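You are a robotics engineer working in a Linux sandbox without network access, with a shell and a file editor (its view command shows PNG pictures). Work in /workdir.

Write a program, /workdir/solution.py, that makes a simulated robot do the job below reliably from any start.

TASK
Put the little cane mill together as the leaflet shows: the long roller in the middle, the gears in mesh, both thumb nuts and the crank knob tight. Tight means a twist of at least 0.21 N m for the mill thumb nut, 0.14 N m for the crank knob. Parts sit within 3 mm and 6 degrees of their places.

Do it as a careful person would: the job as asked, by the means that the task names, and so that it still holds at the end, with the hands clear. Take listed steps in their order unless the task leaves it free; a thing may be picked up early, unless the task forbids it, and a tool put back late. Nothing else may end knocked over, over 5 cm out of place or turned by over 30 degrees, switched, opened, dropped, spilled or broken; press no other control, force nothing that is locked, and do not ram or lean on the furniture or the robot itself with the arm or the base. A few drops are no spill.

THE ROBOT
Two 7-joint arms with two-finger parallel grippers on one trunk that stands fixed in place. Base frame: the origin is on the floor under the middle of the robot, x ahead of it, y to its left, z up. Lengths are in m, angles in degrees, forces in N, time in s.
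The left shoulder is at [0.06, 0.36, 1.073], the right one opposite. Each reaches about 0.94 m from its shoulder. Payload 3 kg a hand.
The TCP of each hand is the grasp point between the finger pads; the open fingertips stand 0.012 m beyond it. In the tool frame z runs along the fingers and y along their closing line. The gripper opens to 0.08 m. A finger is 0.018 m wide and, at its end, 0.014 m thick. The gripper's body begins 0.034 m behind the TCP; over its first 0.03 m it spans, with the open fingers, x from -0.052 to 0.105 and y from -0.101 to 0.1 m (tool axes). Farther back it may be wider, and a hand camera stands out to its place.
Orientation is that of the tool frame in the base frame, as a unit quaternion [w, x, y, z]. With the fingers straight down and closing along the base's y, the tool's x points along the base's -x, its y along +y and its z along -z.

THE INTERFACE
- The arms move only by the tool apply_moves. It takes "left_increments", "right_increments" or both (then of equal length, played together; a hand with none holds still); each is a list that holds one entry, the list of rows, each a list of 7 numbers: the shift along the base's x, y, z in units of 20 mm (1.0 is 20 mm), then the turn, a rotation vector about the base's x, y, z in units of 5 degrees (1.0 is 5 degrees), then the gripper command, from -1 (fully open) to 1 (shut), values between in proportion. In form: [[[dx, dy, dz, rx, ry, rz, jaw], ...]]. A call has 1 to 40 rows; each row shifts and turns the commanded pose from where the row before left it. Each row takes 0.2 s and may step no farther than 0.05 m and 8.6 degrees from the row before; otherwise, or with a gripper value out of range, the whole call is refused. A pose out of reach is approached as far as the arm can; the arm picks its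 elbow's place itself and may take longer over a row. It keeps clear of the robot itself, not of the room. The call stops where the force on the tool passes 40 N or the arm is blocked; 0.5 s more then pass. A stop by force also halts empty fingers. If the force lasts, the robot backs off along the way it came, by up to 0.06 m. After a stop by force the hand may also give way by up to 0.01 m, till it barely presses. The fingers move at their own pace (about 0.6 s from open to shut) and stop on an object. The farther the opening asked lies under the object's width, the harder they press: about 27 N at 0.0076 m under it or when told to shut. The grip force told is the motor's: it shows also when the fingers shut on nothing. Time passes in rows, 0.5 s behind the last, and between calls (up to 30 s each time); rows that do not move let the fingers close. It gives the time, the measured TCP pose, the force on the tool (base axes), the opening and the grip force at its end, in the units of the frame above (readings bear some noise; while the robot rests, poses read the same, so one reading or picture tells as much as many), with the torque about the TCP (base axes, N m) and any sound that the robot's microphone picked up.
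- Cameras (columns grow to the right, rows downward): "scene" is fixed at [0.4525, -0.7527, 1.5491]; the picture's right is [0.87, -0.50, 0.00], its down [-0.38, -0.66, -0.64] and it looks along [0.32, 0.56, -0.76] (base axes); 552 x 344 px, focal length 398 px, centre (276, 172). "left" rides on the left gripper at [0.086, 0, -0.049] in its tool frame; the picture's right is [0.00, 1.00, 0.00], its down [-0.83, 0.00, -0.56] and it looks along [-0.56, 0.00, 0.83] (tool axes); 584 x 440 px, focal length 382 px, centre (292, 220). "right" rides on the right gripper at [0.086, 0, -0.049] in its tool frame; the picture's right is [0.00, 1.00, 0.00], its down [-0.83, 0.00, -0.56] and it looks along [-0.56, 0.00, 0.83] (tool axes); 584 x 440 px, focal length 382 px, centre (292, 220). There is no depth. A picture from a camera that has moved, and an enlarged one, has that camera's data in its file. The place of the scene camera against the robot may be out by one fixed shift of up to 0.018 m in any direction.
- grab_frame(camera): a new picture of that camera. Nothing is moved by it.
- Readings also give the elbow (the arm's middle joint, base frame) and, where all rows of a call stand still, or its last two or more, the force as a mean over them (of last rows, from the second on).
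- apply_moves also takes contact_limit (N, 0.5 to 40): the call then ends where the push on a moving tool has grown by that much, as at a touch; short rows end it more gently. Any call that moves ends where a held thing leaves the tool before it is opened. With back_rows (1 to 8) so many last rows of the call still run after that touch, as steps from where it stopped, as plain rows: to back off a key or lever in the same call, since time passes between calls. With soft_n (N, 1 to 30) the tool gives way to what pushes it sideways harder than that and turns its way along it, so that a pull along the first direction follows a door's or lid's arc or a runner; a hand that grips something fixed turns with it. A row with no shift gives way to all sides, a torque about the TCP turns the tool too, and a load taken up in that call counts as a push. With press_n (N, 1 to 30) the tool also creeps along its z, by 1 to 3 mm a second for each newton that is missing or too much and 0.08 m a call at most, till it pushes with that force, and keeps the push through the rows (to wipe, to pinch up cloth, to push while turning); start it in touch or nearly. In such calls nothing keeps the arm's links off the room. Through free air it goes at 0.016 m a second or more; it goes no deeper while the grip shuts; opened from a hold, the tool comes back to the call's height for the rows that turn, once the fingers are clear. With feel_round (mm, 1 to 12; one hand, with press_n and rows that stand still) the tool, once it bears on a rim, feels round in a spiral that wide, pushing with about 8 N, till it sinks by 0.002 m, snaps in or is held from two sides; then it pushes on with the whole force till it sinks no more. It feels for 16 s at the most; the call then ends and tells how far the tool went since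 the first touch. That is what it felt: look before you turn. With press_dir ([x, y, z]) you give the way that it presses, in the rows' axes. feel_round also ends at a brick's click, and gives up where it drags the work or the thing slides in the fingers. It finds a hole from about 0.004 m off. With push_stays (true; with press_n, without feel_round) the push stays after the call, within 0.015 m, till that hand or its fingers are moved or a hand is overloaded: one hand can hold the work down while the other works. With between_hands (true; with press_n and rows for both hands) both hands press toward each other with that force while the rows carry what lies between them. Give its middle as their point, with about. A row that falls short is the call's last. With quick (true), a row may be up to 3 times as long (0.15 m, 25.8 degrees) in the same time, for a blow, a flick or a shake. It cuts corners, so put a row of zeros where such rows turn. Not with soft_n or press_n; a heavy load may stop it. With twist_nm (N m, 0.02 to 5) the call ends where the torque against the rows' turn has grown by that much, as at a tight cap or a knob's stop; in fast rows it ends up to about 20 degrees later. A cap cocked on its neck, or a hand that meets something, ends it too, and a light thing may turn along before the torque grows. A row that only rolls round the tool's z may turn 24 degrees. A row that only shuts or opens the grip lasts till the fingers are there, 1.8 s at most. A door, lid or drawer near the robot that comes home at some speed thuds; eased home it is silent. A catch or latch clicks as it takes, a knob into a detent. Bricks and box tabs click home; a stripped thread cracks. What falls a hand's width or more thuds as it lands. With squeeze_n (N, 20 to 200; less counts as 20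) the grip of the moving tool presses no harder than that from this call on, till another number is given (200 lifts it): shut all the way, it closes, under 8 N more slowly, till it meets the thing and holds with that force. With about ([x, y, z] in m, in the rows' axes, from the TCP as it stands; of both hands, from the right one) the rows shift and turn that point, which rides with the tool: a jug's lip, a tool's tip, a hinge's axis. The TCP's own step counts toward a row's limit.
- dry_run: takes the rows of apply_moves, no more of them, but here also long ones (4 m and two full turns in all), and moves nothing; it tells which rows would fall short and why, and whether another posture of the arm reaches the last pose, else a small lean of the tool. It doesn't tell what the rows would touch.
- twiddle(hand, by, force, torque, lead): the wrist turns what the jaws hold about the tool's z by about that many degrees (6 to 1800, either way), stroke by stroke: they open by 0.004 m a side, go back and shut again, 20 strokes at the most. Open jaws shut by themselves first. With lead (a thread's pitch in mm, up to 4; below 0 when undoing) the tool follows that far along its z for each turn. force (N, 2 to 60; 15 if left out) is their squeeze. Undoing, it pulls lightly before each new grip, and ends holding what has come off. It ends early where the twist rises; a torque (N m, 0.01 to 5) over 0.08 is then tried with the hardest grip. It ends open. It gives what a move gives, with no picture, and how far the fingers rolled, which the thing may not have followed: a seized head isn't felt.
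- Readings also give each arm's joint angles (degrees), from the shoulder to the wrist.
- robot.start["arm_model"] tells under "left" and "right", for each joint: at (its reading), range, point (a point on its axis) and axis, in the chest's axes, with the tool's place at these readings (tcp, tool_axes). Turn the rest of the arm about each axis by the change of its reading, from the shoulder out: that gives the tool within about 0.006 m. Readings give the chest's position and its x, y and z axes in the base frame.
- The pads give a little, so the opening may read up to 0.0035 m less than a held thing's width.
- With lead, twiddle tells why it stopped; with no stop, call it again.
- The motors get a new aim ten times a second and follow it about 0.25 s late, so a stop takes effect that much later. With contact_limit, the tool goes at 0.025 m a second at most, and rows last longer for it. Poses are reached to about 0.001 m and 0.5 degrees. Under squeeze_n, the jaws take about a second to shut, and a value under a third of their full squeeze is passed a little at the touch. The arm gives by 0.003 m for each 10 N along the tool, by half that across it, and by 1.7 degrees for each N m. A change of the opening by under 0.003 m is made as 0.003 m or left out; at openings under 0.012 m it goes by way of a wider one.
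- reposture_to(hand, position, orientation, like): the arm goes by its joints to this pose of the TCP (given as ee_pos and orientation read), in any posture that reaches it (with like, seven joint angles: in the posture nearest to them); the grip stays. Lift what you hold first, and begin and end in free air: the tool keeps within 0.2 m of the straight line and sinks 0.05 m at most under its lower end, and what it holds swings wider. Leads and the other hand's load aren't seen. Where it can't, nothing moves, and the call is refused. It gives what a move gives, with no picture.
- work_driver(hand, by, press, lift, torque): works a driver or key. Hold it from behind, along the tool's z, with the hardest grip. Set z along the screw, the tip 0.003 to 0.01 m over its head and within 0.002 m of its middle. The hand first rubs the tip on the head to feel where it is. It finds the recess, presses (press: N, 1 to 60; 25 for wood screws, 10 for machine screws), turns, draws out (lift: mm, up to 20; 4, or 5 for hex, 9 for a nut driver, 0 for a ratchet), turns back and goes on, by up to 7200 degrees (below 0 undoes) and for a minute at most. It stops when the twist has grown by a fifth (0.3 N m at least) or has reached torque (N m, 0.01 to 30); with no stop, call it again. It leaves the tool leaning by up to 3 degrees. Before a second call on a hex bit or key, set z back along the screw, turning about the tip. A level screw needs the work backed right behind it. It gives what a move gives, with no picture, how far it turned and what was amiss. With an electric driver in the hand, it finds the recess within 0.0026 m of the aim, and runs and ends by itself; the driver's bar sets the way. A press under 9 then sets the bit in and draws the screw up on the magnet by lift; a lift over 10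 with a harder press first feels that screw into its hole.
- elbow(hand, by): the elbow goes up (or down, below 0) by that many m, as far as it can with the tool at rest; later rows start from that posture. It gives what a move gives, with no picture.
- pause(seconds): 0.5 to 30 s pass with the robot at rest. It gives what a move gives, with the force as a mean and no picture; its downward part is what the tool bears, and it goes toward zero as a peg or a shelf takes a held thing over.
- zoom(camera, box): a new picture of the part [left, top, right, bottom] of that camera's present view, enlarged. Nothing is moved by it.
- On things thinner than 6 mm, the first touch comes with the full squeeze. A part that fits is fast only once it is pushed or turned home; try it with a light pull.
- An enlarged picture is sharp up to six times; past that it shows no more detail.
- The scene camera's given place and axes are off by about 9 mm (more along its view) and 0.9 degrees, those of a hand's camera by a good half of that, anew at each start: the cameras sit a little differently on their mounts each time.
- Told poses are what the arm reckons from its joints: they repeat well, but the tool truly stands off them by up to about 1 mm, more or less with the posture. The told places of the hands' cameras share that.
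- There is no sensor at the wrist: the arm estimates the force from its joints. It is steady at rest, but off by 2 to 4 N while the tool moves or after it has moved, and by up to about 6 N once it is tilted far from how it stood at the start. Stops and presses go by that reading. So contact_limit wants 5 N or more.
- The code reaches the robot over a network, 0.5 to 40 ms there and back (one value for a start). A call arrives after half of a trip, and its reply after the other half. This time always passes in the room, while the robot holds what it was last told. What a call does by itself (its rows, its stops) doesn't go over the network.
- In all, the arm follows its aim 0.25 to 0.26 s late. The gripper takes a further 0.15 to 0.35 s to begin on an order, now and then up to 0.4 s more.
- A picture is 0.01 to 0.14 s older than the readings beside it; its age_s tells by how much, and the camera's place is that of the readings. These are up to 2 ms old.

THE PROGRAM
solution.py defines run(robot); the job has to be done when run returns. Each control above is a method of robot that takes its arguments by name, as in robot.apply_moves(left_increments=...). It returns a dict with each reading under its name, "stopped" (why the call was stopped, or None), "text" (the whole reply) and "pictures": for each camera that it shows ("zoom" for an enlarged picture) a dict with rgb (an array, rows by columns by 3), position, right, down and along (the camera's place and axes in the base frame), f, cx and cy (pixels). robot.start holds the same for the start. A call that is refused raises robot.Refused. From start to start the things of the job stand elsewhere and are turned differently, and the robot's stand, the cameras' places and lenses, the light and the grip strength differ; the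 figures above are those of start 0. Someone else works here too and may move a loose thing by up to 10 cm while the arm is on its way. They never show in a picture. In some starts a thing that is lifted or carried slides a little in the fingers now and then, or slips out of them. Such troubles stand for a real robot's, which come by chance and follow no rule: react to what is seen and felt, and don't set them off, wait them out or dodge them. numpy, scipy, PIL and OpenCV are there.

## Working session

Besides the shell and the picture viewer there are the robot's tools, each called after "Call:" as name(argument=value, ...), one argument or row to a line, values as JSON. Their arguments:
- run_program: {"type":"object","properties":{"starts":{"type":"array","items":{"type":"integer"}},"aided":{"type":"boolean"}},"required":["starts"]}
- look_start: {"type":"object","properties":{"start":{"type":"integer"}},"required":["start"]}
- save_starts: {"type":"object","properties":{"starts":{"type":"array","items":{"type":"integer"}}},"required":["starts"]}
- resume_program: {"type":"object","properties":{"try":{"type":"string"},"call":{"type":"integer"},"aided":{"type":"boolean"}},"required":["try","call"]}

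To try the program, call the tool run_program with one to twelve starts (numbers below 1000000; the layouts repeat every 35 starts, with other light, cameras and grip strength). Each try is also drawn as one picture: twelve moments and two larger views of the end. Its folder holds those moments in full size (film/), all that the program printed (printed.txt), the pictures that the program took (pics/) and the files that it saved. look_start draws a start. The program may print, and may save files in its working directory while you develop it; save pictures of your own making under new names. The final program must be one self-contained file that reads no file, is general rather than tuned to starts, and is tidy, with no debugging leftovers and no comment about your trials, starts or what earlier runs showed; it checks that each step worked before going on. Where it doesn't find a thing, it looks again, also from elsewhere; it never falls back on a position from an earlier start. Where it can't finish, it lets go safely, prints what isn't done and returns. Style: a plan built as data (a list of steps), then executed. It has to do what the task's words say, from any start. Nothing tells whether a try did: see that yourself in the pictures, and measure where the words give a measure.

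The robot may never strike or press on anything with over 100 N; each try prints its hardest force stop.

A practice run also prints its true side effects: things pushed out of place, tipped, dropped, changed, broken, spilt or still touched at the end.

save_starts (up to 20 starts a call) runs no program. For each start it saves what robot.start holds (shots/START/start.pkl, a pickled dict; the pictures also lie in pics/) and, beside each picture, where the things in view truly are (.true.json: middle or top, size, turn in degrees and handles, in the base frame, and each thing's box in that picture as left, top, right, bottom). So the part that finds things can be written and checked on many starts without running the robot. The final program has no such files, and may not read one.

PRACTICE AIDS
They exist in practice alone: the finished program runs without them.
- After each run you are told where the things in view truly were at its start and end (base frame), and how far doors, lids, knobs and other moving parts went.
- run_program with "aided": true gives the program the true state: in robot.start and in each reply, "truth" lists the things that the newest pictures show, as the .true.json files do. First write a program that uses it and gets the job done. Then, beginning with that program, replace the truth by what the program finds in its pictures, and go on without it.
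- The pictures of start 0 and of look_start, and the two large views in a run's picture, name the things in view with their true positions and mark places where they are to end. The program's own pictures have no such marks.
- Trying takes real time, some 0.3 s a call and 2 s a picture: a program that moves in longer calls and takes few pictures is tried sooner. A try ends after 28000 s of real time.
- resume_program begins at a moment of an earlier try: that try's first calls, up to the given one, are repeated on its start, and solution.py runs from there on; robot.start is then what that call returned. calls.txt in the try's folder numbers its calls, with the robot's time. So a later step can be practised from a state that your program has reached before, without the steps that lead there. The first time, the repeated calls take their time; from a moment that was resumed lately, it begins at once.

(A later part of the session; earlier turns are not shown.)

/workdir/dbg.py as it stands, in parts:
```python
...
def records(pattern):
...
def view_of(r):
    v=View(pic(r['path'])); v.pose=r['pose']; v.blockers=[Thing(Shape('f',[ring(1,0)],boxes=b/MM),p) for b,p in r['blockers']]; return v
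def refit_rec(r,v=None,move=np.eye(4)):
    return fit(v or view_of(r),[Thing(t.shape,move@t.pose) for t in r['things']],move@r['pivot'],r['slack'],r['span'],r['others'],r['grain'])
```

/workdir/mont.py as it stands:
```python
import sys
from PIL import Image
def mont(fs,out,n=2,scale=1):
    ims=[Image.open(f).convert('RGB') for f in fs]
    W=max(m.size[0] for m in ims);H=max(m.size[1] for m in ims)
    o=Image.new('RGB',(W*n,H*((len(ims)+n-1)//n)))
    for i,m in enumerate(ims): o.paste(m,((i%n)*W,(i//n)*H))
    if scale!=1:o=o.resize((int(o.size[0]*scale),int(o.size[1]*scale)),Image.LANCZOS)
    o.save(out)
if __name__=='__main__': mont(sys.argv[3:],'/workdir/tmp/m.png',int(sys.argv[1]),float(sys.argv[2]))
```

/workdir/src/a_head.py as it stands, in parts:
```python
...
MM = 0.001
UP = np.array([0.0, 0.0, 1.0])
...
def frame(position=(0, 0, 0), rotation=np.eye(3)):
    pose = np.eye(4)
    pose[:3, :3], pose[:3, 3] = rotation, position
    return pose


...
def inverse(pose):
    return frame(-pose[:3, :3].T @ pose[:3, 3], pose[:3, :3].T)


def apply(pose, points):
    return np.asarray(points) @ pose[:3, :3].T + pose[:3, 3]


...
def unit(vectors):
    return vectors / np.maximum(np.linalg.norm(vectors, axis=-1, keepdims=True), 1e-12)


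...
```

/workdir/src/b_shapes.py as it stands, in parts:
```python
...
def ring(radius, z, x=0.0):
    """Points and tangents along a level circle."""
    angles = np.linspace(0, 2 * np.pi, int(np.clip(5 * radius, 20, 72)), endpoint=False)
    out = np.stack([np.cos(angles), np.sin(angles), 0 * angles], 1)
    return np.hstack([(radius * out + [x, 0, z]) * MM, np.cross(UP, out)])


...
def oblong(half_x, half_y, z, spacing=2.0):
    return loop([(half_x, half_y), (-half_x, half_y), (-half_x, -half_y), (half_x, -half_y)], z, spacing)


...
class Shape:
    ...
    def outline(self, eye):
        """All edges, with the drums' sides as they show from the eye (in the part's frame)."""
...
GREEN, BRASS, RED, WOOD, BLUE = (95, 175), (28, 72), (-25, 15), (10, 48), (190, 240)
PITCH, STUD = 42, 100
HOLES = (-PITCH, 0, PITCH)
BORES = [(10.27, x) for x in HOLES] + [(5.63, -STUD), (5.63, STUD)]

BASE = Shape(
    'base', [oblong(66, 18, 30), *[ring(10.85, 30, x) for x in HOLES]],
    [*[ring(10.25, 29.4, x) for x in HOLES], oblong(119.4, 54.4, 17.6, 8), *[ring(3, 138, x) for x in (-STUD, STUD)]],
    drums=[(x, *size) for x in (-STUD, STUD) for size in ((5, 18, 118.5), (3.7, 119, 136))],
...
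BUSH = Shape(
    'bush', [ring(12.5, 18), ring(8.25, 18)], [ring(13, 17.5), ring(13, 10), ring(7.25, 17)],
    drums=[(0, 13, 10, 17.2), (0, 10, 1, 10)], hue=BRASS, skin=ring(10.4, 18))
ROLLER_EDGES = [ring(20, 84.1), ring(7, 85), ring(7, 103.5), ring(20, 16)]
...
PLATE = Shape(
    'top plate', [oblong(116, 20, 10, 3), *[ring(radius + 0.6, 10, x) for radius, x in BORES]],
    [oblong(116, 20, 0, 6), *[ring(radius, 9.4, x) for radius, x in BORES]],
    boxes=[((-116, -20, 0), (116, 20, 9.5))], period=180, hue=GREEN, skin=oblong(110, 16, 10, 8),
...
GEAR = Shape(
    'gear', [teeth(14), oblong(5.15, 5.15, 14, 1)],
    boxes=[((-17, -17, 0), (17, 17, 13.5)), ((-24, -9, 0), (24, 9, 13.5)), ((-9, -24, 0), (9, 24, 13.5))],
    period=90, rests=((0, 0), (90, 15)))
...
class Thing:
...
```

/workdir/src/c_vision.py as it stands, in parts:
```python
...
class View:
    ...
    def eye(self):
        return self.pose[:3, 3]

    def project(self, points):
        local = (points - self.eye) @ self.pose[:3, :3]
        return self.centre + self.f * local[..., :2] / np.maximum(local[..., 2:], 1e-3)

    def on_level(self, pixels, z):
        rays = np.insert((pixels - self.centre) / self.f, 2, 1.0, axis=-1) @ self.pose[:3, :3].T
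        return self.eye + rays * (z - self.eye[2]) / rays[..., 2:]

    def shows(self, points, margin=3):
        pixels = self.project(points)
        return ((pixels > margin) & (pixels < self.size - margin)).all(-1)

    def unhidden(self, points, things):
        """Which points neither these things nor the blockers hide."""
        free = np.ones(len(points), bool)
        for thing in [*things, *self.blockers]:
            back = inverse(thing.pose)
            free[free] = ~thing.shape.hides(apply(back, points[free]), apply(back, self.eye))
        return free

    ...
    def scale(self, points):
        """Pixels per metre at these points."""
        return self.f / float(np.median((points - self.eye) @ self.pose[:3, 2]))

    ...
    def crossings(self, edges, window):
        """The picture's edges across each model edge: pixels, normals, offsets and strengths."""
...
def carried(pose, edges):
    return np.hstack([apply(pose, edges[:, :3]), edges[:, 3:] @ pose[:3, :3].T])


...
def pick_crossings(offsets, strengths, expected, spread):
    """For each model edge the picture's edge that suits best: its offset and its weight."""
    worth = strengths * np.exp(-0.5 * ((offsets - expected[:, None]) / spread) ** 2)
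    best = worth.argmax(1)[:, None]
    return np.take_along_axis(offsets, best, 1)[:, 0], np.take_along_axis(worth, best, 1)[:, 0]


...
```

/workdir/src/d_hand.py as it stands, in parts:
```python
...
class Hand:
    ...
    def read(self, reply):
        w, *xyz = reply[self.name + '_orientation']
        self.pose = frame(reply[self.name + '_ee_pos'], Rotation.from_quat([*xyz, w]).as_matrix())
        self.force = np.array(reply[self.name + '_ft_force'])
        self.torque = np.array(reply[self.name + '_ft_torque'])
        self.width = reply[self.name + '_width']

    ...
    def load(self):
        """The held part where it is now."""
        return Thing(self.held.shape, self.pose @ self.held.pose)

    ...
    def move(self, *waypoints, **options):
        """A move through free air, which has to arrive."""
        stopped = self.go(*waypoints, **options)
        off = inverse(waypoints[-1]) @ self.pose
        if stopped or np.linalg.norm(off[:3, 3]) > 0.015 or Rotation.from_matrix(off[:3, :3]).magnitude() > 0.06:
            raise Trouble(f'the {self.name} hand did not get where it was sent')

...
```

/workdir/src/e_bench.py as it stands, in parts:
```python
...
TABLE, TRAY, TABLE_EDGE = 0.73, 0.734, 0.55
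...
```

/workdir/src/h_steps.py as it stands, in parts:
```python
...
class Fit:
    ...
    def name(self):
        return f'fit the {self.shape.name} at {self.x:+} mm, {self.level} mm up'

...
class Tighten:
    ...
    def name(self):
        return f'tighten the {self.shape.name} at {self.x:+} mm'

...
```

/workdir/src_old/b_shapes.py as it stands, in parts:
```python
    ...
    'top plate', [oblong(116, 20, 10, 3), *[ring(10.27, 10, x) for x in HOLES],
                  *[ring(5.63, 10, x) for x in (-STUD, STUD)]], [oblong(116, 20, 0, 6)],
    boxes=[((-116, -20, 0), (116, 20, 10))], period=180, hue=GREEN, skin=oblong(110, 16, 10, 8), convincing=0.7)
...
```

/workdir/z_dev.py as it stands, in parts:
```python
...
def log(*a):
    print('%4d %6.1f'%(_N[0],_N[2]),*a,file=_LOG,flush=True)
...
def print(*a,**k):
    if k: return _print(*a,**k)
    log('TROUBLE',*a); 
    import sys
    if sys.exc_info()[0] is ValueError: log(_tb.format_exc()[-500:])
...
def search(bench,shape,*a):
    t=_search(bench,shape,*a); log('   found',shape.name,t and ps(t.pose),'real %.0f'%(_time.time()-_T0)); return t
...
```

View /workdir/tmp/m.png

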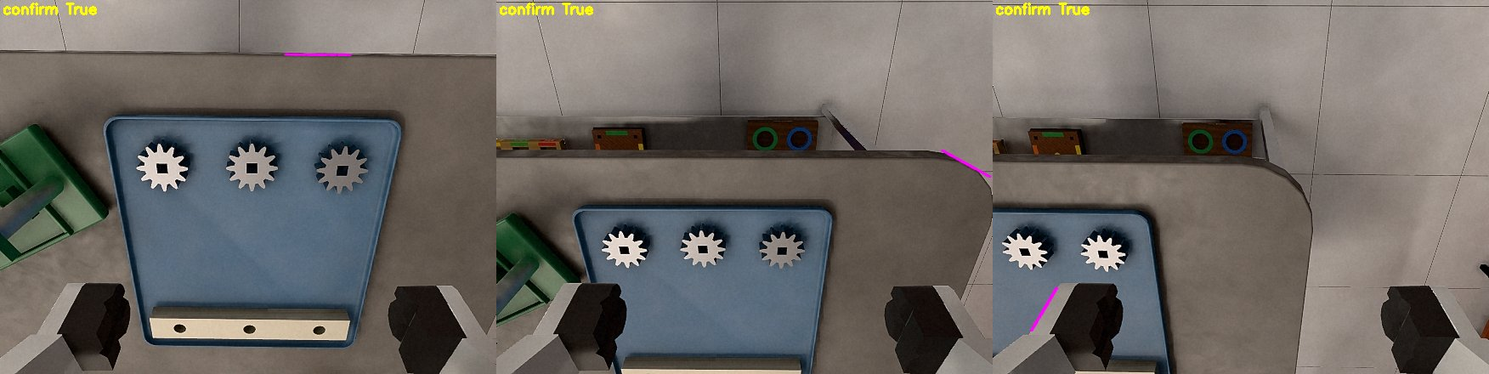

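```bash
cd /workdir && for s in 3 13 0 10 5; do echo == $s; grep -B2 -A7 "slipped out\|no longer\|sit well" runs/031_start$s/log.txt | grep -v "refit\|sight_cl\|^--\|dry_run" | sed 's/; the commanded.*//; s/apply_moves {} stopped //' | cut -c1-140 | grep "grip w\|!\|TROUBLE\|found\|set down\|~\|gauge" | head -12 | cut -c1-135; done
```

```text
== 3
 427  585.7    grip w 24.5 F 44 [714.3 257.9 756.6 y-13 t0]
 428  587.3    ! in row 4 (left hand): the held thing left the tool
 428  587.3 TROUBLE fit the bush at -42 mm, 110 mm up: the bush slipped out of the fingers
 444  613.9    found bush [714.3 258.2 733.5 y2.9 l0.1] real 563
 460  640.4    grip w 24.5 F 44 [714.7 258.8 758.4 y-13 t10]
 465  646.7    fit gauge bush 0.94 d [0.6 0.6 0.1] [-0.1  0.   0. ] [635.7 -47.4 883.7 y-29.0 l0.3]
== 13
 254  324.8    grip w 9.5 F 31 [860.7 299.1 856.3 y0 t18]
 256  327.3    ! in row 4 (left hand): the held thing left the tool
 256  327.3 TROUBLE fit the short roller at +42 mm, 23 mm up: the short roller slipped out of the fingers
 272  353.5    found short roller [860.7 299.5 734.5 y-0.0 l0.4] real 347
 287  386.4    grip w 9.5 F 31 [860.3 297.8 856.5 y-1 t18]
 292  392.4    fit gauge short roller 0.81 d [ 0.8 -0.9  0.1] [0.2 0.8 0.5] [696.0 59.9 778.4 y-44.5 l1.0]
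 396  537.1    grip w 39.9 F 31 [750.6 -307.2 756.5 y-86 t0]
 398  539.5    ! in row 3 (right hand): the held thing left the tool
 398  539.5 TROUBLE fit the top plate at +0 mm, 110 mm up: the top plate slipped out of the fingers
 412  558.9    found top plate [748.2 -276.9 742.0 y93.6 l2.0] real 504
 424  592.7    grip w 40.0 F 31 [750.0 -309.2 756.8 y-87 t3]
 429  602.6    fit gauge top plate 0.68 d [-0.1 -0.1  0. ] [-0.4 -0.1 -0.3] [717.7 22.9 911.0 y119.8 l0.4]
== 0
 201  283.1    ! in row 10 (left hand): the held thing left the tool
 201  283.1    ~ ['heard: thud']
 201  283.1 TROUBLE fit the bush at +0 mm, 20 mm up: the bush slipped out of the fingers
 217  310.1    found bush [705.9 119.5 735.3 y-3.6 l0.1] real 312
 231  337.7    grip w 24.4 F 27 [771.1 79.8 760.9 y-15 t20]
 236  345.5    fit gauge bush 0.77 d [ 0.1  1.  -0.4] [ 0.2 -0.   0.1] [660.5 -128.5 769.7 y-110.4 l0.5]
 236  345.5    fit gauge bush 0.77 d [ 0.1  1.  -0.4] [ 0.1 -0.   0.1] [660.5 -128.5 769.7 y-110.4 l0.5]
 251  384.1    fit gauge bush 0.44 d [-0.7 -0.2 -0.1] [  0.  -10.9   0.1] [657.3 -132.4 770.5 y-110.4 l11.0]
 251  384.1 TROUBLE fit the bush at +0 mm, 20 mm up: the bush does not sit well in the fingers
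 254  387.9    set down left from [659.6 -127.9 856.8 y-111 t20] to [717.5 190.2 733.9 y0.5 l5.2] [719.4 190.0 760.1 y-0 t15] 0.0
 270  420.1    found bush [724.2 189.0 735.4 y-0.5 l0.1] real 410
 284  447.0    grip w 24.9 F 27 [770.2 249.2 759.2 y0 t10]
== 10
 205  287.7    grip w 24.5 F 26 [720.9 234.6 759.3 y-15 t10]
 207  290.4    ! in row 5 (left hand): the held thing left the tool
 207  290.4 TROUBLE fit the bush at -42 mm, 20 mm up: the bush slipped out of the fingers
 222  313.9    found bush [716.9 228.2 735.1 y-0.1 l0.1] real 318
 236  341.0    grip w 24.5 F 26 [794.9 119.7 759.3 y-13 t10]
 241  348.1    fit gauge bush 0.86 d [-0.1  0.2  0.1] [ 0.1 -0.3  0. ] [646.7 -147.0 769.0 y-86.3 l0.2]
 241  348.1    fit gauge bush 0.86 d [-0.1  0.2  0.1] [ 0.1 -0.3  0. ] [646.7 -147.0 769.0 y-86.3 l0.2]
 357  497.1    grip w 9.5 F 26 [861.7 150.2 858.0 y-1 t24]
 358  498.7    ! in row 4 (left hand): the held thing left the tool
 358  498.7 TROUBLE fit the short roller at +42 mm, 23 mm up: the short roller slipped out of the fingers
 372  527.7    found short roller [862.7 150.7 735.5 y-2.6 l0.6] real 503
 388  562.3    grip w 9.5 F 26 [860.4 150.0 856.2 y-4 t19]
== 5
 222  329.5 TROUBLE fit the bush at +42 mm, 20 mm up: the bush is no longer where it was
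 237  354.1    found bush [720.5 236.7 735.0 y3.8 l0.2] real 348
 251  378.6    grip w 24.8 F 22 [720.1 64.4 759.8 y-29 t20]
 256  384.5    fit gauge bush 0.82 d [ 0.2 -0.  -0.7] [0.1 0.2 0. ] [699.2 -87.7 768.6 y-4.0 l0.2]
 256  384.5    fit gauge bush 0.82 d [ 0.2 -0.  -0.7] [0.1 0.2 0. ] [699.2 -87.7 768.6 y-4.0 l0.2]
 345  526.5 TROUBLE fit the long roller at +0 mm, 23 mm up: the long roller is no longer where it was
 361  556.4    found long roller [862.1 64.9 735.0 y0.9 l0.6] real 533
 377  591.7    grip w 9.6 F 22 [860.7 64.1 861.8 y-1 t31]
 382  598.6    fit gauge long roller 0.78 d [ 0.4 -0.8  0.5] [ 0.6  0.1 -0.8] [672.6 -123.3 778.8 y-34.3 l0.2]
```

```bash
cd /workdir && grep -B1 "no longer" runs/031_start5/log.txt | cut -c1-150; awk '$1>=231 && $1<=251' runs/031_start0/log.txt | cut -c1-170; python3 mont.py 3 0.85 runs/031_start5/o0222_*.jpg runs/031_start5/o0345_*.jpg $(ls runs/031_start0/o0251_*.jpg | head -1)
```

```text
 222  329.5    fit take bush 0.04 d [ 0.4 -0.6  0.3] [-0. -0.  0.] [726.2 171.6 734.3 y-12.0 l0.0]
 222  329.5 TROUBLE fit the bush at +42 mm, 20 mm up: the bush is no longer where it was
--
 345  526.5    fit take long roller 0.57 d [-3.   1.8  1.9] [ 0.   0.  -0.5] [860.3 64.7 733.9 y-0.8 l0.0]
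 345  526.5 TROUBLE fit the long roller at +0 mm, 23 mm up: the long roller is no longer where it was
 231  337.7    grip w 24.4 F 27 [771.1 79.8 760.9 y-15 t20]
 236  345.5    fit gauge bush 0.77 d [ 0.1  1.  -0.4] [ 0.2 -0.   0.1] [660.5 -128.5 769.7 y-110.4 l0.5]
 236  345.5    fit gauge bush 0.77 d [ 0.1  1.  -0.4] [ 0.1 -0.   0.1] [660.5 -128.5 769.7 y-110.4 l0.5]
 236  345.5    in hand [2.4 0.1 7.9] w 24.4
 240  350.5    lower short 10.6 dxy [ 0.8 -0.4] dF [ 0.8  0.7 -1. ] [659.8 -128.4 787.1 y-111 t21]
 241  357.7    feel nd): it sank and bears again, or is held from two sides t tool went since the first touch: [-0.0054, 0.0011, -0.001]
 242  359.1    lower short 8.9 dxy [-3.   0.8] dF [1.3 1.8 0.1] [656.0 -127.2 785.4 y-112 t20]
 243  369.7    feel nd): it sank and bears again, or is held from two sides t tool went since the first touch: [0.0037, 0.0025, -0.0029]
 245  372.7    lower short 5.8 dxy [0.5 3.2] dF [0.4 0.  0.1] [659.5 -124.8 782.3 y-112 t20]
 246  377.8    feel nd): it sank and bears again, or is held from two sides t tool went since the first touch: [0.0006, 0.0032, -0.0023]
 248  381.1    lower short 3.4 dxy [1.4 6.1] dF [-1.4  0.6  0.4] [660.4 -121.9 779.9 y-113 t21]
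 251  384.1    fit gauge bush 0.30 d [ 1.7 -0.3 -0.8] [-0.1 -4.4 -0. ] [657.4 -131.9 769.3 y-110.6 l4.5]
 251  384.1    fit gauge bush 0.44 d [-0.7 -0.2 -0.1] [  0.  -10.9   0.1] [657.3 -132.4 770.5 y-110.4 l11.0]
 251  384.1    in hand [2.4 0.1 7.9] w 24.4
 251  384.1 TROUBLE fit the bush at +0 mm, 20 mm up: the bush does not sit well in the fingers
```

View /workdir/tmp/m.png

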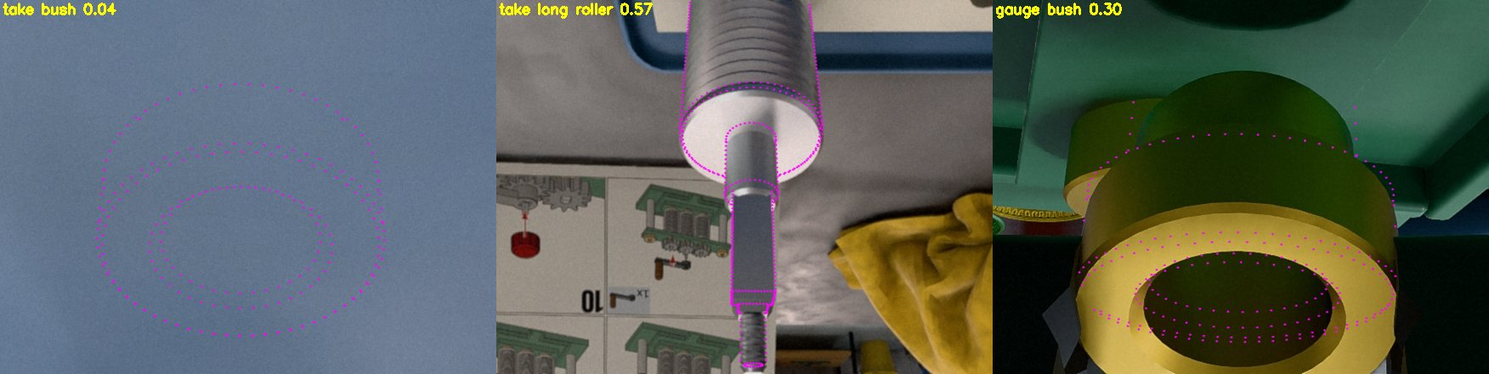

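```bash
cd /workdir && awk '$1>=190 && $1<=231' runs/031_start0/log.txt | grep "fit " | cut -c1-150;  python3 mont.py 3 0.85 $(ls runs/031_start0/o022[0-9]_*.jpg | head -2) $(ls runs/031_start0/o0236_*.jpg | head -1)
```

```text
 194  274.7    fit take bush 0.99 d [-0.6  0.3 -0.2] [-0. -0.  0.] [717.7 190.6 735.2 y-11.5 l0.0]
 201  283.1 TROUBLE fit the bush at +0 mm, 20 mm up: the bush slipped out of the fingers
 221  326.1    fit refit base 0.65 d [-0.8 -1.   1.5] [ 0.6  0.2 -0. ] [659.0 -127.4 730.6 y54.6 l0.6]
 222  326.1    fit sight_closely base 0.86 d [-0.4 -1.  -0.4] [ 0.  -0.  -0.3] [658.9 -128.4 730.2 y54.3 l0.0]
 227  333.6    fit take bush 1.00 d [-0.4  0.1 -0.8] [-0. -0.  0.] [771.2 78.8 735.1 y-15.0 l0.0]
```

View /workdir/tmp/m.png

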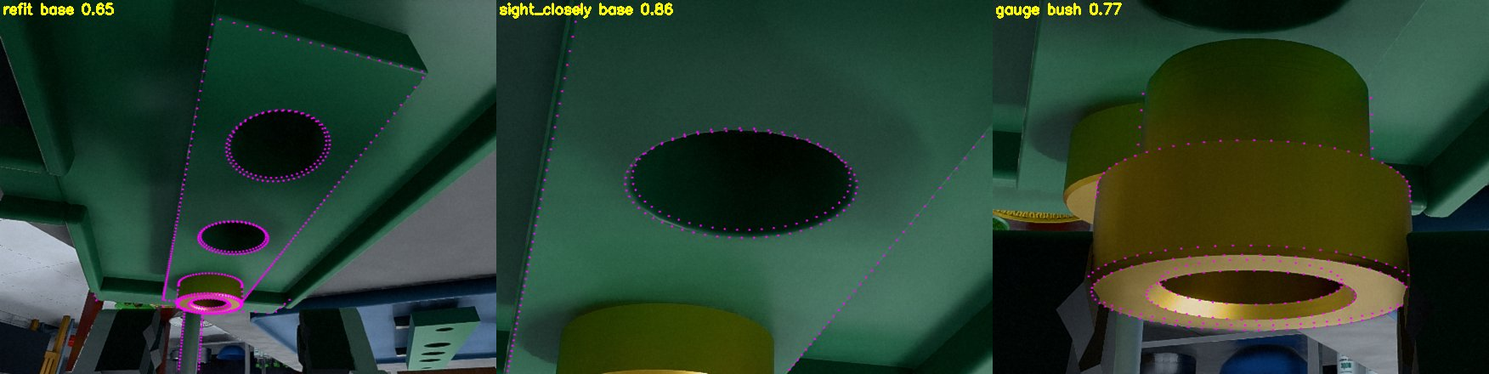

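```bash
cd /workdir && cat > stat.py <<'EOF'
import re,sys,glob,collections,numpy as np
R=collections.defaultdict(list)
for f in sorted(sum([glob.glob(f'/workdir/runs/{p}/log.txt') for p in sys.argv[1:]],[])):
    cur=None
    for l in open(f):
        if 'STEP' in l: name=re.sub(r' at .*mm, ',' ',l.split('STEP')[1].split('real')[0]); name=name.split(' ',2)[2]; cur=None
        if 'in hand' in l and cur is None: cur=dict(feel=0,t=None,run=f.split('/')[3]); R[name].append(cur)
        if cur and ' feel ' in l: cur['feel']+=1
        m=re.search(r'lower short.* t(\d+)\]',l)
        if cur and m and cur['t'] is None: cur['t']=int(m.group(1))
        if 'TROUBLE' in l: cur=None
for k,v in R.items(): print(k.ljust(34),' '.join('%s%s'%(c['t'],'*'*c['feel']) for c in v))
EOF
mv stat.py feels.py; python3 feels.py '031_*'
```

```text
fit the bush 20 mm up              10 21*** 10* 10* 9* 10 10** 20* 20 0 0* 21* 20* 1 20* 20 11* 10* 21****
fit the short roller 23 mm up      12 18 18 18 12 19 12 18 11 12 18 24
fit the long roller 23 mm up       24 25 18 24 18 30
fit the spacer 18 mm up            20 20 19* 20 20 20 20 20 10 10 19 20
fit the top plate 110 mm up        1 1 1 1 0 1
fit the bush 110 mm up             10 10 30 10 10 30* 10 0 31* 10* 10 36 0 0 32* 10 10 30
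fit the thumb nut 128 mm up        1 0 0 0 1 0 0 1 0
```

```bash
cd /workdir && cat > dxy.py <<'EOF'
import re,sys,glob,collections,numpy as np
R=collections.defaultdict(list)
for f in sorted(sum([glob.glob(f'/workdir/runs/{p}/log.txt') for p in sys.argv[1:]],[])):
    for l in open(f):
        if 'STEP' in l: name=re.sub(r' at .*mm, ',' ',l.split('STEP')[1].split('real')[0]); name=name.split(' ',2)[2]; fe=0
        if ' feel ' in l: fe+=1
        m=re.search(r'lower short (\S+) dxy \[(.*?)\] dF \[(.*?)\].* y(\S+) t(\d+)\]',l)
        if m and float(m.group(1))<3:
            d=np.array(m.group(2).split(),float); y=np.radians(float(m.group(4))); c,s=np.cos(y),np.sin(y)
            R[name].append('s%s t%s%s(%.1f,%.1f|%.1f)'%(f.split('start')[1].split('/')[0],m.group(5),'*'*fe,c*d[0]+s*d[1],-s*d[0]+c*d[1],float(m.group(1))))
for k,v in R.items(): print(k,'\n   ',' '.join(v))
EOF
python3 dxy.py '031_*'; grep -h mount runs/031_*/log.txt | awk '{print $NF}' | tr '\n' ' '
```

```text
fit the bush 20 mm up  
    s0 t10(-0.2,0.1|1.0) s0 t15***(0.3,-0.6|1.0) s0 t10****(-2.2,1.3|0.4) s0 t10*(-1.4,-0.2|1.0) s10 t9*(-1.3,0.3|1.4) s10 t10(-0.2,-0.3|0.5) s10 t8**(-1.2,0.2|0.9) s13 t20(-0.4,-0.6|0.8) s13 t0(0.0,0.1|0.5) s3 t0*(0.3,0.1|0.0) s3 t21*(-1.8,0.7|-0.0) s3 t21*(-2.3,0.2|0.5) s4 t1(-0.4,0.0|0.6) s4 t20*(-0.8,-0.5|0.6) s4 t20(-0.8,0.1|0.5) s5 t11*(-0.5,-0.5|0.8) s5 t10*(-1.2,-0.9|0.9) s5 t21****(-6.0,-0.1|1.1)
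fit the short roller 23 mm up  
    s0 t12(-0.1,-0.7|-0.8) s0 t18(0.4,-0.5|-1.4) s10 t18(0.7,-0.1|-0.8) s10 t18(0.3,0.1|-1.1) s13 t12(0.1,-0.4|0.7) s13 t19(0.2,-0.5|-1.3) s3 t12(0.2,0.5|-0.4) s3 t18(0.2,0.2|-1.1) s4 t11(0.9,0.2|-1.0) s4 t12(-0.6,-0.1|-0.7) s5 t18(0.4,-0.3|-1.0) s5 t24(-0.1,-0.3|-1.2)
fit the long roller 23 mm up  
    s0 t24(-0.6,-0.4|-0.2) s10 t25(-0.0,-0.3|-0.5) s13 t18(0.3,-0.1|-0.7) s3 t24(0.3,-0.2|-0.9) s4 t18(0.3,0.5|-0.3) s5 t30(0.4,-0.1|-0.3)
fit the spacer 18 mm up  
    s0 t20(-0.6,-0.1|1.2) s0 t20(0.2,0.0|-1.2) s10 t19*(-0.8,-0.5|2.0) s10 t20(-0.3,-0.2|0.4) s13 t20(-1.2,-0.1|2.4) s13 t20(-0.3,0.2|1.4) s3 t20(-1.5,-0.4|2.1) s3 t20(-1.2,-0.3|2.1) s4 t10(-0.7,0.5|1.9) s4 t10(-0.6,-0.1|1.9) s5 t19(-0.4,-0.4|1.6) s5 t20(0.4,-0.2|-0.1)
fit the top plate 110 mm up  
    s0 t1(0.5,-0.1|0.7) s10 t1(0.4,-0.3|1.0) s13 t1(0.2,-0.8|0.5) s3 t1(0.5,-0.2|1.7) s4 t0(-0.1,0.1|0.4) s5 t1(1.1,0.0|0.9)
fit the bush 110 mm up  
    s0 t10(-0.4,-0.6|0.2) s0 t10(0.2,0.0|0.3) s0 t30(-1.2,0.6|1.9) s10 t10(0.4,-0.4|0.1) s10 t10(0.1,-0.4|0.5) s10 t30*(-0.4,-0.1|0.7) s13 t10(-0.4,-0.0|2.0) s13 t0(-0.6,0.4|1.0) s13 t31*(-2.8,1.2|1.2) s3 t10*(-0.8,-0.9|1.9) s3 t10(-0.3,0.3|2.1) s3 t36(-0.7,-0.7|2.2) s4 t0(-0.3,0.2|1.2) s4 t0(-0.4,-0.2|1.4) s4 t32*(-2.3,1.9|2.1) s5 t10(0.9,-0.2|-0.2) s5 t10(0.0,0.5|-0.3) s5 t30(-0.7,0.4|1.6)
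fit the thumb nut 128 mm up  
    s0 t1(-0.2,0.0|-0.1) s10 t0(-0.3,-0.2|0.1) s13 t0(-0.1,-0.5|-0.4) s13 t0(-0.1,0.2|0.3) s3 t1(-0.9,-0.1|0.9) s4 t0(-0.3,-0.0|0.2) s4 t0(0.1,-0.3|-0.7) s5 t1(-0.2,0.2|0.2) s5 t0(-0.3,0.2|0.4)
5.4 5.6 6.0 4.7 1.7 0.8 -2.9 -3.4 -3.0 -3.1 -0.4 -0.5 6.2 7.3 8.1 6.7 1.2 0.3 6.0 6.0 5.6 1.0 0.6 -0.2 -1.0 -1.9 -4.2 -3.6 -1.3 0.5 -0.1 -1.2 -2.8 -0.3 -0.5 1.2 0.8 -0.3 -1.5 -0.6 -0.6 -3.4 -4.5 -5.4 -5.0 -1.3 -1.0 2.5 2.1 1.4 1.1 0.2 0.3 -2.5 -3.0 -4.2 -4.4 -0.7 -0.9 -1.5 -2.0 -3.1 -3.8 -0.2 -0.4 5.8 6.3 6.4 2.3 -0.3 -0.9 
```

```bash
cd /workdir && cat > t.py <<'EOF'
from dbg import *
R=collections.defaultdict(lambda:collections.defaultdict(list))
for r in records('031_*'):
    w=r['who'][-1]; t=r['things'][0]; p=r['m']@t.pose
    if r['share']<.7: continue
    if w=='take' and t.shape in(BUSH,GEAR): R[r['run']]['take '+t.shape.name].append(p[2,3]-TRAY)
    if w=='refit' and r['who'][0]=='sight' and len(r['things'])<7: R[r['run']]['base'].append(p[2,3]-TABLE)
    if w=='check' and t.shape is BUSH:
        ray=unit(t.middle-r['pose'][:3,3]); d=apply(r['m'],t.middle)-t.middle
        R[r['run']]['check ray '+('low' if p[2,3]<.8 else 'up')].append(d@ray)
for k,v in R.items():
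    print(k, [l.split('z')[-1].strip() for l in open(f'runs/{k}/log.txt') if 'mount' in l][5:6], ' '.join('%s %s'%(n,np.round(np.array(x)*1e3,1)) for n,x in v.items()).replace('\n',''))
EOF
python3 t.py
```

```text
031_start0 ['0.8'] take bush [0.8 1.2 1.1 0.9 1.  1.  1.1 0.9] check ray low [-0.8 -1.6 -1.8] base [0.9] check ray up [-1.2 -0.5 -3.3]
031_start10 ['0.3'] base [-0.4 -0.7  0.6  0.6  0.8  1.1  0.4] take bush [0.5 0.3 0.1 0.5 0.4 0.4 0.3] check ray low [-2.1 -0.4 -1.7] check ray up [ 0.  -1.7 -1.6]
031_start13 ['0.5'] base [-1.5 -0.9 -0.2 -3.8 -1.6 -1.2] take bush [-0.3 -0.5 -0.6 -0.5 -0.6 -0.8] check ray low [-2.6 -1.1 -0.7] check ray up [-3.3 -1.8 -3. ] take gear [-0.6]
031_start3 ['-0.6'] base [-0.8 -0.5 -1.2 -1.2 -0.8 -1.7] take bush [-0.5 -0.7 -0.7 -0.8 -0.8 -0.5] check ray low [-0.2 -1.2 -1.6] check ray up [-2.2 -2.7 -3. ]
031_start4 ['0.3'] base [ 0.7  0.6  0.6  0.9 -0.6 -0.2] take bush [0.4 0.6 0.1 0.5 0.6 0.5] check ray low [-0.7 -0.9 -0.8] check ray up [-0.9 -2.1 -1.8]
031_start5 ['-0.4'] take bush [-0.4 -0.5  0.2  0.6  0.1] check ray low [-1.3 -2.  -3.4] base [-0.3 -0.8 -1.2] check ray up [ 0.8 -0.1 -1.2]
```

```bash
cd /workdir && cat > t.py <<'EOF'
from dbg import *
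A=collections.defaultdict(lambda:collections.defaultdict(list))
for r in records('031_*'):
    w=r['who'][-1]; t=r['things'][0]
    if t.shape is not BUSH or r['share']<.7 or w not in('take','gauge','check') or r['span'][0]==8: continue
    t=Thing(BUSH,r['m']@t.pose); v=view_of(r); eye=apply(inverse(t.pose),v.eye); k=v.scale(t.hull)*MM
    E=BUSH.outline(eye); e=carried(t.pose,E); ok=v.shows(e[:,:3])&v.unhidden(e[:,:3],[t,*r['others']]); E=E[ok];e=e[ok]
    px,n,off,st=v.crossings(e,1.2*k); o,wt=pick_crossings(off,st,np.zeros(len(e)),.3*k)
    rad=np.hypot(E[:,0],E[:,1]); out=unit(np.c_[E[:,:2],0*rad]); sg=np.sign(((v.project(apply(t.pose,E[:,:3]+1e-4*out))-px)*n).sum(1))
    c=out[:,:2]@unit(eye[:2]); el=np.degrees(np.arctan2(eye[2]-.018,np.hypot(*eye[:2])))
    for i in range(len(E)):
        g='side %.0f'%(rad[i]*1e3) if abs(E[i,5])>.5 else 'ring %.2f z%.1f %s'%(rad[i]*1e3,E[i,2]*1e3,'near' if c[i]>.7 else 'far' if c[i]<-.7 else 'flank' if abs(c[i])<.35 else '')
        if not g.endswith(' '): A[g]['%d'%(el//15*15)].append(o[i]*sg[i]/k if wt[i]>.2 else np.nan)
for g in sorted(A): print(g.ljust(26),'  '.join('el%s %+.2f (%.1f)'%(e,np.nanmedian(x),np.isfinite(x).mean()) for e,x in sorted(A[g].items(),key=lambda a:int(a[0])) if len(x)>8))
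EOF
python3 t.py 2>&1 | grep -v Warn
```

```text
  for g in sorted(A): print(g.ljust(26),'  '.join('el%s %+.2f (%.1f)'%(e,np.nanmedian(x),np.isfinite(x).mean()) for e,x in sorted(A[g].items(),key=lambda a:int(a[0])) if len(x)>8))
ring 12.50 z18.0 far       el-15 -0.04 (1.0)  el0 -0.03 (1.0)  el15 -0.04 (1.0)  el30 -0.03 (1.0)  el45 -0.01 (1.0)
ring 12.50 z18.0 flank     el-15 -0.00 (1.0)  el0 -0.05 (1.0)  el15 -0.04 (1.0)  el30 -0.03 (1.0)  el45 -0.02 (1.0)
ring 12.50 z18.0 near      el-15 +0.02 (1.0)  el0 -0.02 (1.0)  el15 -0.02 (1.0)  el30 -0.03 (1.0)  el45 -0.03 (1.0)
ring 13.00 z10.0 flank     el-15 +0.04 (0.9)  el0 +0.01 (1.0)  el15 -0.01 (1.0)  el30 -0.01 (1.0)  el45 -0.00 (1.0)
ring 13.00 z10.0 near      el-15 +0.02 (0.4)  el0 +0.03 (0.7)  el15 +0.02 (0.9)  el30 -0.00 (1.0)  el45 -0.01 (1.0)
ring 13.00 z17.5 far       el-15 -0.12 (1.0)  el0 +0.19 (1.0)  el15 +0.24 (1.0)  el30 +0.06 (1.0)  el45 -0.04 (1.0)
ring 13.00 z17.5 flank     el-15 -0.07 (0.9)  el0 +0.04 (0.8)  el15 -0.03 (0.9)  el30 -0.02 (1.0)  el45 -0.01 (1.0)
ring 13.00 z17.5 near      el-15 -0.00 (1.0)  el0 -0.00 (0.7)  el15 -0.00 (0.8)  el30 -0.01 (1.0)  el45 -0.01 (1.0)
ring 7.25 z17.0 far        el-15 +0.44 (1.0)  el0 -0.02 (1.0)  el15 -0.02 (1.0)  el30 +0.01 (1.0)  el45 +0.04 (1.0)
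ring 7.25 z17.0 flank      el0 +0.02 (1.0)  el15 +0.06 (1.0)  el30 +0.08 (1.0)  el45 +0.09 (1.0)
ring 7.25 z17.0 near       el-15 +nan (0.0)  el0 +0.00 (0.7)  el15 -0.36 (0.7)  el30 +0.04 (1.0)  el45 +0.23 (1.0)
ring 8.25 z18.0 far        el-15 +0.05 (1.0)  el0 +0.00 (1.0)  el15 +0.00 (1.0)  el30 +0.04 (1.0)  el45 +0.07 (1.0)
ring 8.25 z18.0 flank      el-15 +0.01 (0.9)  el0 +0.06 (1.0)  el15 +0.09 (1.0)  el30 +0.09 (1.0)  el45 +0.09 (1.0)
ring 8.25 z18.0 near       el-15 +0.04 (1.0)  el0 +0.02 (1.0)  el15 +0.04 (1.0)  el30 +0.06 (1.0)  el45 +0.06 (1.0)
side 10                    el-15 -0.15 (0.9)  el0 -0.20 (1.0)  el15 -0.19 (1.0)  el30 +0.03 (0.9)
side 13                    el-15 +0.01 (1.0)  el0 -0.02 (1.0)  el15 -0.03 (1.0)  el30 -0.02 (1.0)  el45 -0.02 (1.0)
```

```bash
cd /workdir && cat > holes.py <<'EOF'
from dbg import *
cases=[]
last={}
for r in records('031_*'):
    w=r['who'][-1]
    if w=='refit' and r['who'][0]=='sight': last={'refit':r}
    if w=='sight_closely': last['close']=r
    if w=='check' and r['things'][0].shape is BUSH and 'close' in last and r['share']>.7:
        cases.append((last['refit'],last['close'],r['m']@r['things'][0].pose))
print(len(cases))
A=collections.defaultdict(list)
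for rf,cl,truth in cases:
    v=view_of(cl); t=cl['things'][0]; c=truth[:3,3]+.010*UP; ray=unit(c-v.eye); k=v.scale(c[None])*MM
    # radial edge profile on the top plane
    h=unit(ray*[1,1,0]); s=np.cross(UP,h); el=np.degrees(-np.arcsin(ray[2]))
    E=carried(frame(c),ring(10.5,0)); px,n,off,st=v.crossings(E,2.2*k); rad=unit(E[:,:3]-c); cs=rad@h
    out=[]
    for name,sel in (('near',cs<-.9),('flank',abs(cs)<.3),('far',cs>.9)):
        P=px[sel][:,None]+off[sel][...,None]*n[sel][:,None]; R=np.linalg.norm(v.on_level(P,c[2])-c,axis=2)*1e3; S=st[sel]
        b=S.argmax(1); r1=R[np.arange(len(b)),b]
        out.append('%s %.2f(%.2f)'%(name,r1.mean(),S.max(1).mean()))
    e=(cl['m']@np.r_[cl['pivot'][:3,3],1])[:3]-.0005*UP-c; e0=cl['pivot'][:3,3]-.0005*UP-c
    print(cl['run'][4:].ljust(8),t.shape.name[:4],'el%2.0f'%el,*out,'| refit %+.1f %+.1f %+.1f close %+.1f %+.1f %+.1f'%(e0@h*1e3,e0@s*1e3,e0[2]*1e3,e@h*1e3,e@s*1e3,e[2]*1e3))
pickle.dump([(a['run'],a['n'],b['n'],c) for a,b,c in cases],open('tmp/cases.pkl','wb'))
EOF
python3 holes.py | sort -k2,2 -k3,3
```

```text
36
start3   base el29 near 10.46(0.89) flank 10.59(0.85) far 10.69(0.88) | refit +0.2 +0.4 -0.1 close +1.5 -0.4 -0.6
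start3   base el29 near 9.74(0.86) flank 10.58(0.83) far 11.32(0.88) | refit +1.0 -0.9 +0.2 close +1.5 -0.8 -0.1
start4   base el29 near 10.96(0.88) flank 10.50(0.82) far 10.02(0.83) | refit +0.1 -0.0 +0.3 close +0.8 +0.3 -0.5
start5   base el29 near 9.78(0.83) flank 10.56(0.83) far 11.35(0.86) | refit +0.7 -0.9 -0.2 close +3.2 -0.3 -1.3
start4   base el30 near 10.86(0.89) flank 10.63(0.84) far 10.40(0.86) | refit -0.1 -0.4 +0.2 close +0.7 -0.2 -0.4
start0   base el34 near 11.82(0.87) flank 10.49(0.80) far 9.28(0.78) | refit -0.9 -0.5 +0.5 close +0.1 -0.2 -0.9
start0   base el35 near 8.84(0.82) flank 10.48(0.76) far 12.57(0.84) | refit +0.3 -1.1 +0.5 close +2.1 -1.2 -0.1
start0   base el36 near 10.54(0.85) flank 10.52(0.78) far 10.68(0.83) | refit +0.7 +0.5 -0.3 close +1.5 +0.3 -1.0
start5   base el37 near 10.63(0.82) flank 10.44(0.81) far 10.50(0.79) | refit -0.1 -0.3 -0.1 close +1.1 -0.2 -0.8
start5   base el37 near 10.84(0.83) flank 10.37(0.83) far 10.05(0.77) | refit +0.5 +1.0 -1.1 close +1.5 +0.5 -1.3
start3   base el44 near 11.34(0.82) flank 10.60(0.83) far 9.79(0.85) | refit -0.5 +0.6 -0.0 close -0.1 -0.4 -0.3
start4   base el44 near 11.04(0.83) flank 10.69(0.83) far 10.34(0.85) | refit -0.6 -0.3 +0.2 close +0.3 -0.2 -0.6
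start3   top  el42 near 10.52(0.67) flank 10.58(0.84) far 7.92(0.42) | refit +1.6 -0.3 -2.0 close +2.2 -0.1 -2.1
start5   top  el42 near 11.13(0.85) flank 10.57(0.79) far 9.12(0.40) | refit +0.6 -0.0 -0.3 close +0.7 -0.4 -1.1
start0   top  el43 near 10.10(0.75) flank 10.48(0.76) far 10.64(0.28) | refit +2.4 -0.4 -2.1 close +2.6 -0.5 -2.0
start4   top  el43 near 11.52(0.75) flank 10.53(0.84) far 7.53(0.39) | refit +0.5 -0.9 -1.2 close +0.9 -1.6 -1.8
start0   top  el44 near 10.47(0.60) flank 10.64(0.85) far 9.71(0.35) | refit +0.4 +0.2 -0.2 close +1.0 +0.5 -0.6
start0   top  el45 near 10.80(0.73) flank 10.62(0.86) far 11.65(0.32) | refit +0.1 +0.4 -0.2 close +0.3 +0.2 -0.4
start3   top  el46 near 10.77(0.67) flank 10.64(0.85) far 12.23(0.25) | refit +1.3 -0.4 -1.4 close +1.9 -0.5 -1.9
start3   top  el46 near 11.00(0.72) flank 10.68(0.84) far 11.50(0.34) | refit +0.8 +0.6 -1.8 close +1.3 +0.5 -1.8
start5   top  el46 near 10.01(0.60) flank 10.63(0.81) far 10.90(0.36) | refit +0.9 -0.0 +0.2 close +0.6 -0.1 +0.4
start5   top  el46 near 10.71(0.74) flank 10.63(0.83) far 8.10(0.44) | refit +0.3 -0.5 +0.7 close -0.5 -0.3 +0.7
start4   top  el52 near 11.15(0.83) flank 10.66(0.83) far 12.20(0.28) | refit +0.9 +0.1 -1.2 close +0.3 -0.7 -0.9
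start4   top  el52 near 9.53(0.63) flank 10.67(0.83) far 10.50(0.22) | refit +1.8 +0.8 -0.5 close +1.8 -0.0 -1.2
start13  base el29 near 11.39(0.89) flank 10.28(0.83) far 9.45(0.89) | refit +0.4 +0.4 -0.6 close +0.7 +0.5 -0.8
start13  base el30 near 9.52(0.85) flank 10.35(0.88) far 11.40(0.88) | refit +2.1 +0.7 -1.3 close +2.7 -0.2 -0.8
start10  base el32 near 11.47(0.92) flank 10.50(0.82) far 9.61(0.84) | refit -0.7 -0.3 +0.2 close +0.1 +0.2 -0.4
start10  base el33 near 10.85(0.90) flank 10.61(0.82) far 10.37(0.85) | refit -0.1 +0.0 +0.1 close +1.4 +0.2 -1.0
start10  base el33 near 11.31(0.96) flank 10.37(0.84) far 9.80(0.87) | refit +0.4 +0.2 -0.7 close +1.4 -0.0 -1.5
start13  base el45 near 11.22(0.82) flank 10.63(0.85) far 9.93(0.85) | refit -0.8 -0.5 +0.4 close +0.3 -0.3 -0.7
start10  top  el41 near 11.07(0.90) flank 10.52(0.85) far 8.88(0.40) | refit +0.8 +0.5 -1.1 close +1.1 +0.3 -1.2
start10  top  el43 near 10.86(0.83) flank 10.69(0.87) far 12.92(0.47) | refit -0.3 +0.4 +0.4 close -0.0 +0.4 +0.1
start10  top  el43 near 9.56(0.86) flank 10.44(0.87) far 10.79(0.32) | refit +1.1 +0.5 -0.3 close +1.8 +0.3 -0.6
start13  top  el43 near 10.02(0.59) flank 10.62(0.84) far 11.06(0.38) | refit +1.3 -0.9 -1.8 close +2.5 +0.3 -1.6
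start13  top  el47 near 9.72(0.53) flank 10.61(0.84) far 12.38(0.35) | refit +1.8 -0.2 -2.5 close +2.9 +0.2 -1.9
start13  top  el53 near 9.84(0.64) flank 10.67(0.86) far 11.57(0.30) | refit +0.5 -0.6 -1.2 close +1.5 +0.0 -1.1
```

```bash
cd /workdir && cat > ed.py <<'EOF'
def sub(p,a,b,n=1):
    p='/workdir/'+p; s=open(p).read(); assert s.count(a)==n,(p,a,s.count(a)); open(p,'w').write(s.replace(a,b))
def between(p,a,b,new):
    p='/workdir/'+p; s=open(p).read(); i=s.index(a); j=s.index(b,i) if b else len(s); open(p,'w').write(s[:i]+new+s[j:])
EOF
python3 - <<'EOF'
from ed import *
sub('src/b_shapes.py',"*[ring(10.85, 30, x) for x in HOLES]],\n    [*[ring(10.25, 29.4, x) for x in HOLES], oblong","*[ring(10.55, 30, x) for x in HOLES]],\n    [oblong")
sub('src/b_shapes.py',"ring(radius + 0.6, 10, x)","ring(radius, 10, x)")
sub('src/b_shapes.py',"[oblong(116, 20, 0, 6), *[ring(radius, 9.4, x) for radius, x in BORES]]","[oblong(116, 20, 0, 6)]")
sub('src/b_shapes.py',"BORES = [(10.27, x) for x in HOLES] + [(5.63, -STUD), (5.63, STUD)]","BORES = [(10.6, x) for x in HOLES] + [(5.95, -STUD), (5.95, STUD)]")
sub('src/b_shapes.py',"(0, 10, 1, 10)], hue=BRASS","(0, 9.8, 1, 10)], hue=BRASS")
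EOF
cat > holes2.py <<'EOF'
from dbg import *
cases=pickle.load(open('tmp/cases.pkl','rb')); recs={(r['run'],r['n'],r['who'][-1]):r for r in records('031_*')}
out=collections.defaultdict(list)
for run,n1,n2,truth in cases:
    rf,cl=recs[run,n1,'refit'],recs[run,n2,'sight_closely']; v=view_of(cl); c=truth[:3,3]+.010*UP; h=unit((c-v.eye)*[1,1,0]); s=np.cross(UP,h)
    m,sh=refit_rec(rf); p=(m@rf['pivot'])[:3,3]; move=frame(p+.0005*UP-cl['pivot'][:3,3])
    m2,sh2=refit_rec(cl,v,move); q=(m2@move@cl['pivot'])[:3,3]-.0005*UP
    out[cl['things'][0].shape.name].append([*(np.array([(e-c)@a for e in (p,q) for a in (h,s,UP)])*1e3),sh,sh2])
for k,x in out.items(): print(k,'\n mean',np.mean(x,0),'\n std ',np.std(x,0),'\n max ',np.abs(x).max(0), np.min(x,0)[-2:])
EOF
python3 holes2.py
```

```text
base 
 mean [ 0.1  -0.07 -0.2   0.94 -0.16 -0.71  0.84  0.93] 
 std  [0.6  0.49 0.35 0.75 0.39 0.38 0.06 0.05] 
 max  [1.45 0.9  0.86 2.34 1.   1.26 0.96 1.  ] [0.74 0.84]
top plate 
 mean [ 0.78  0.02 -0.91  0.88 -0.03 -0.83  0.65  0.89] 
 std  [0.75 0.48 0.77 0.91 0.47 0.62 0.04 0.07] 
 max  [2.24 0.98 2.19 2.33 1.4  2.21 0.76 1.  ] [0.54 0.74]
```

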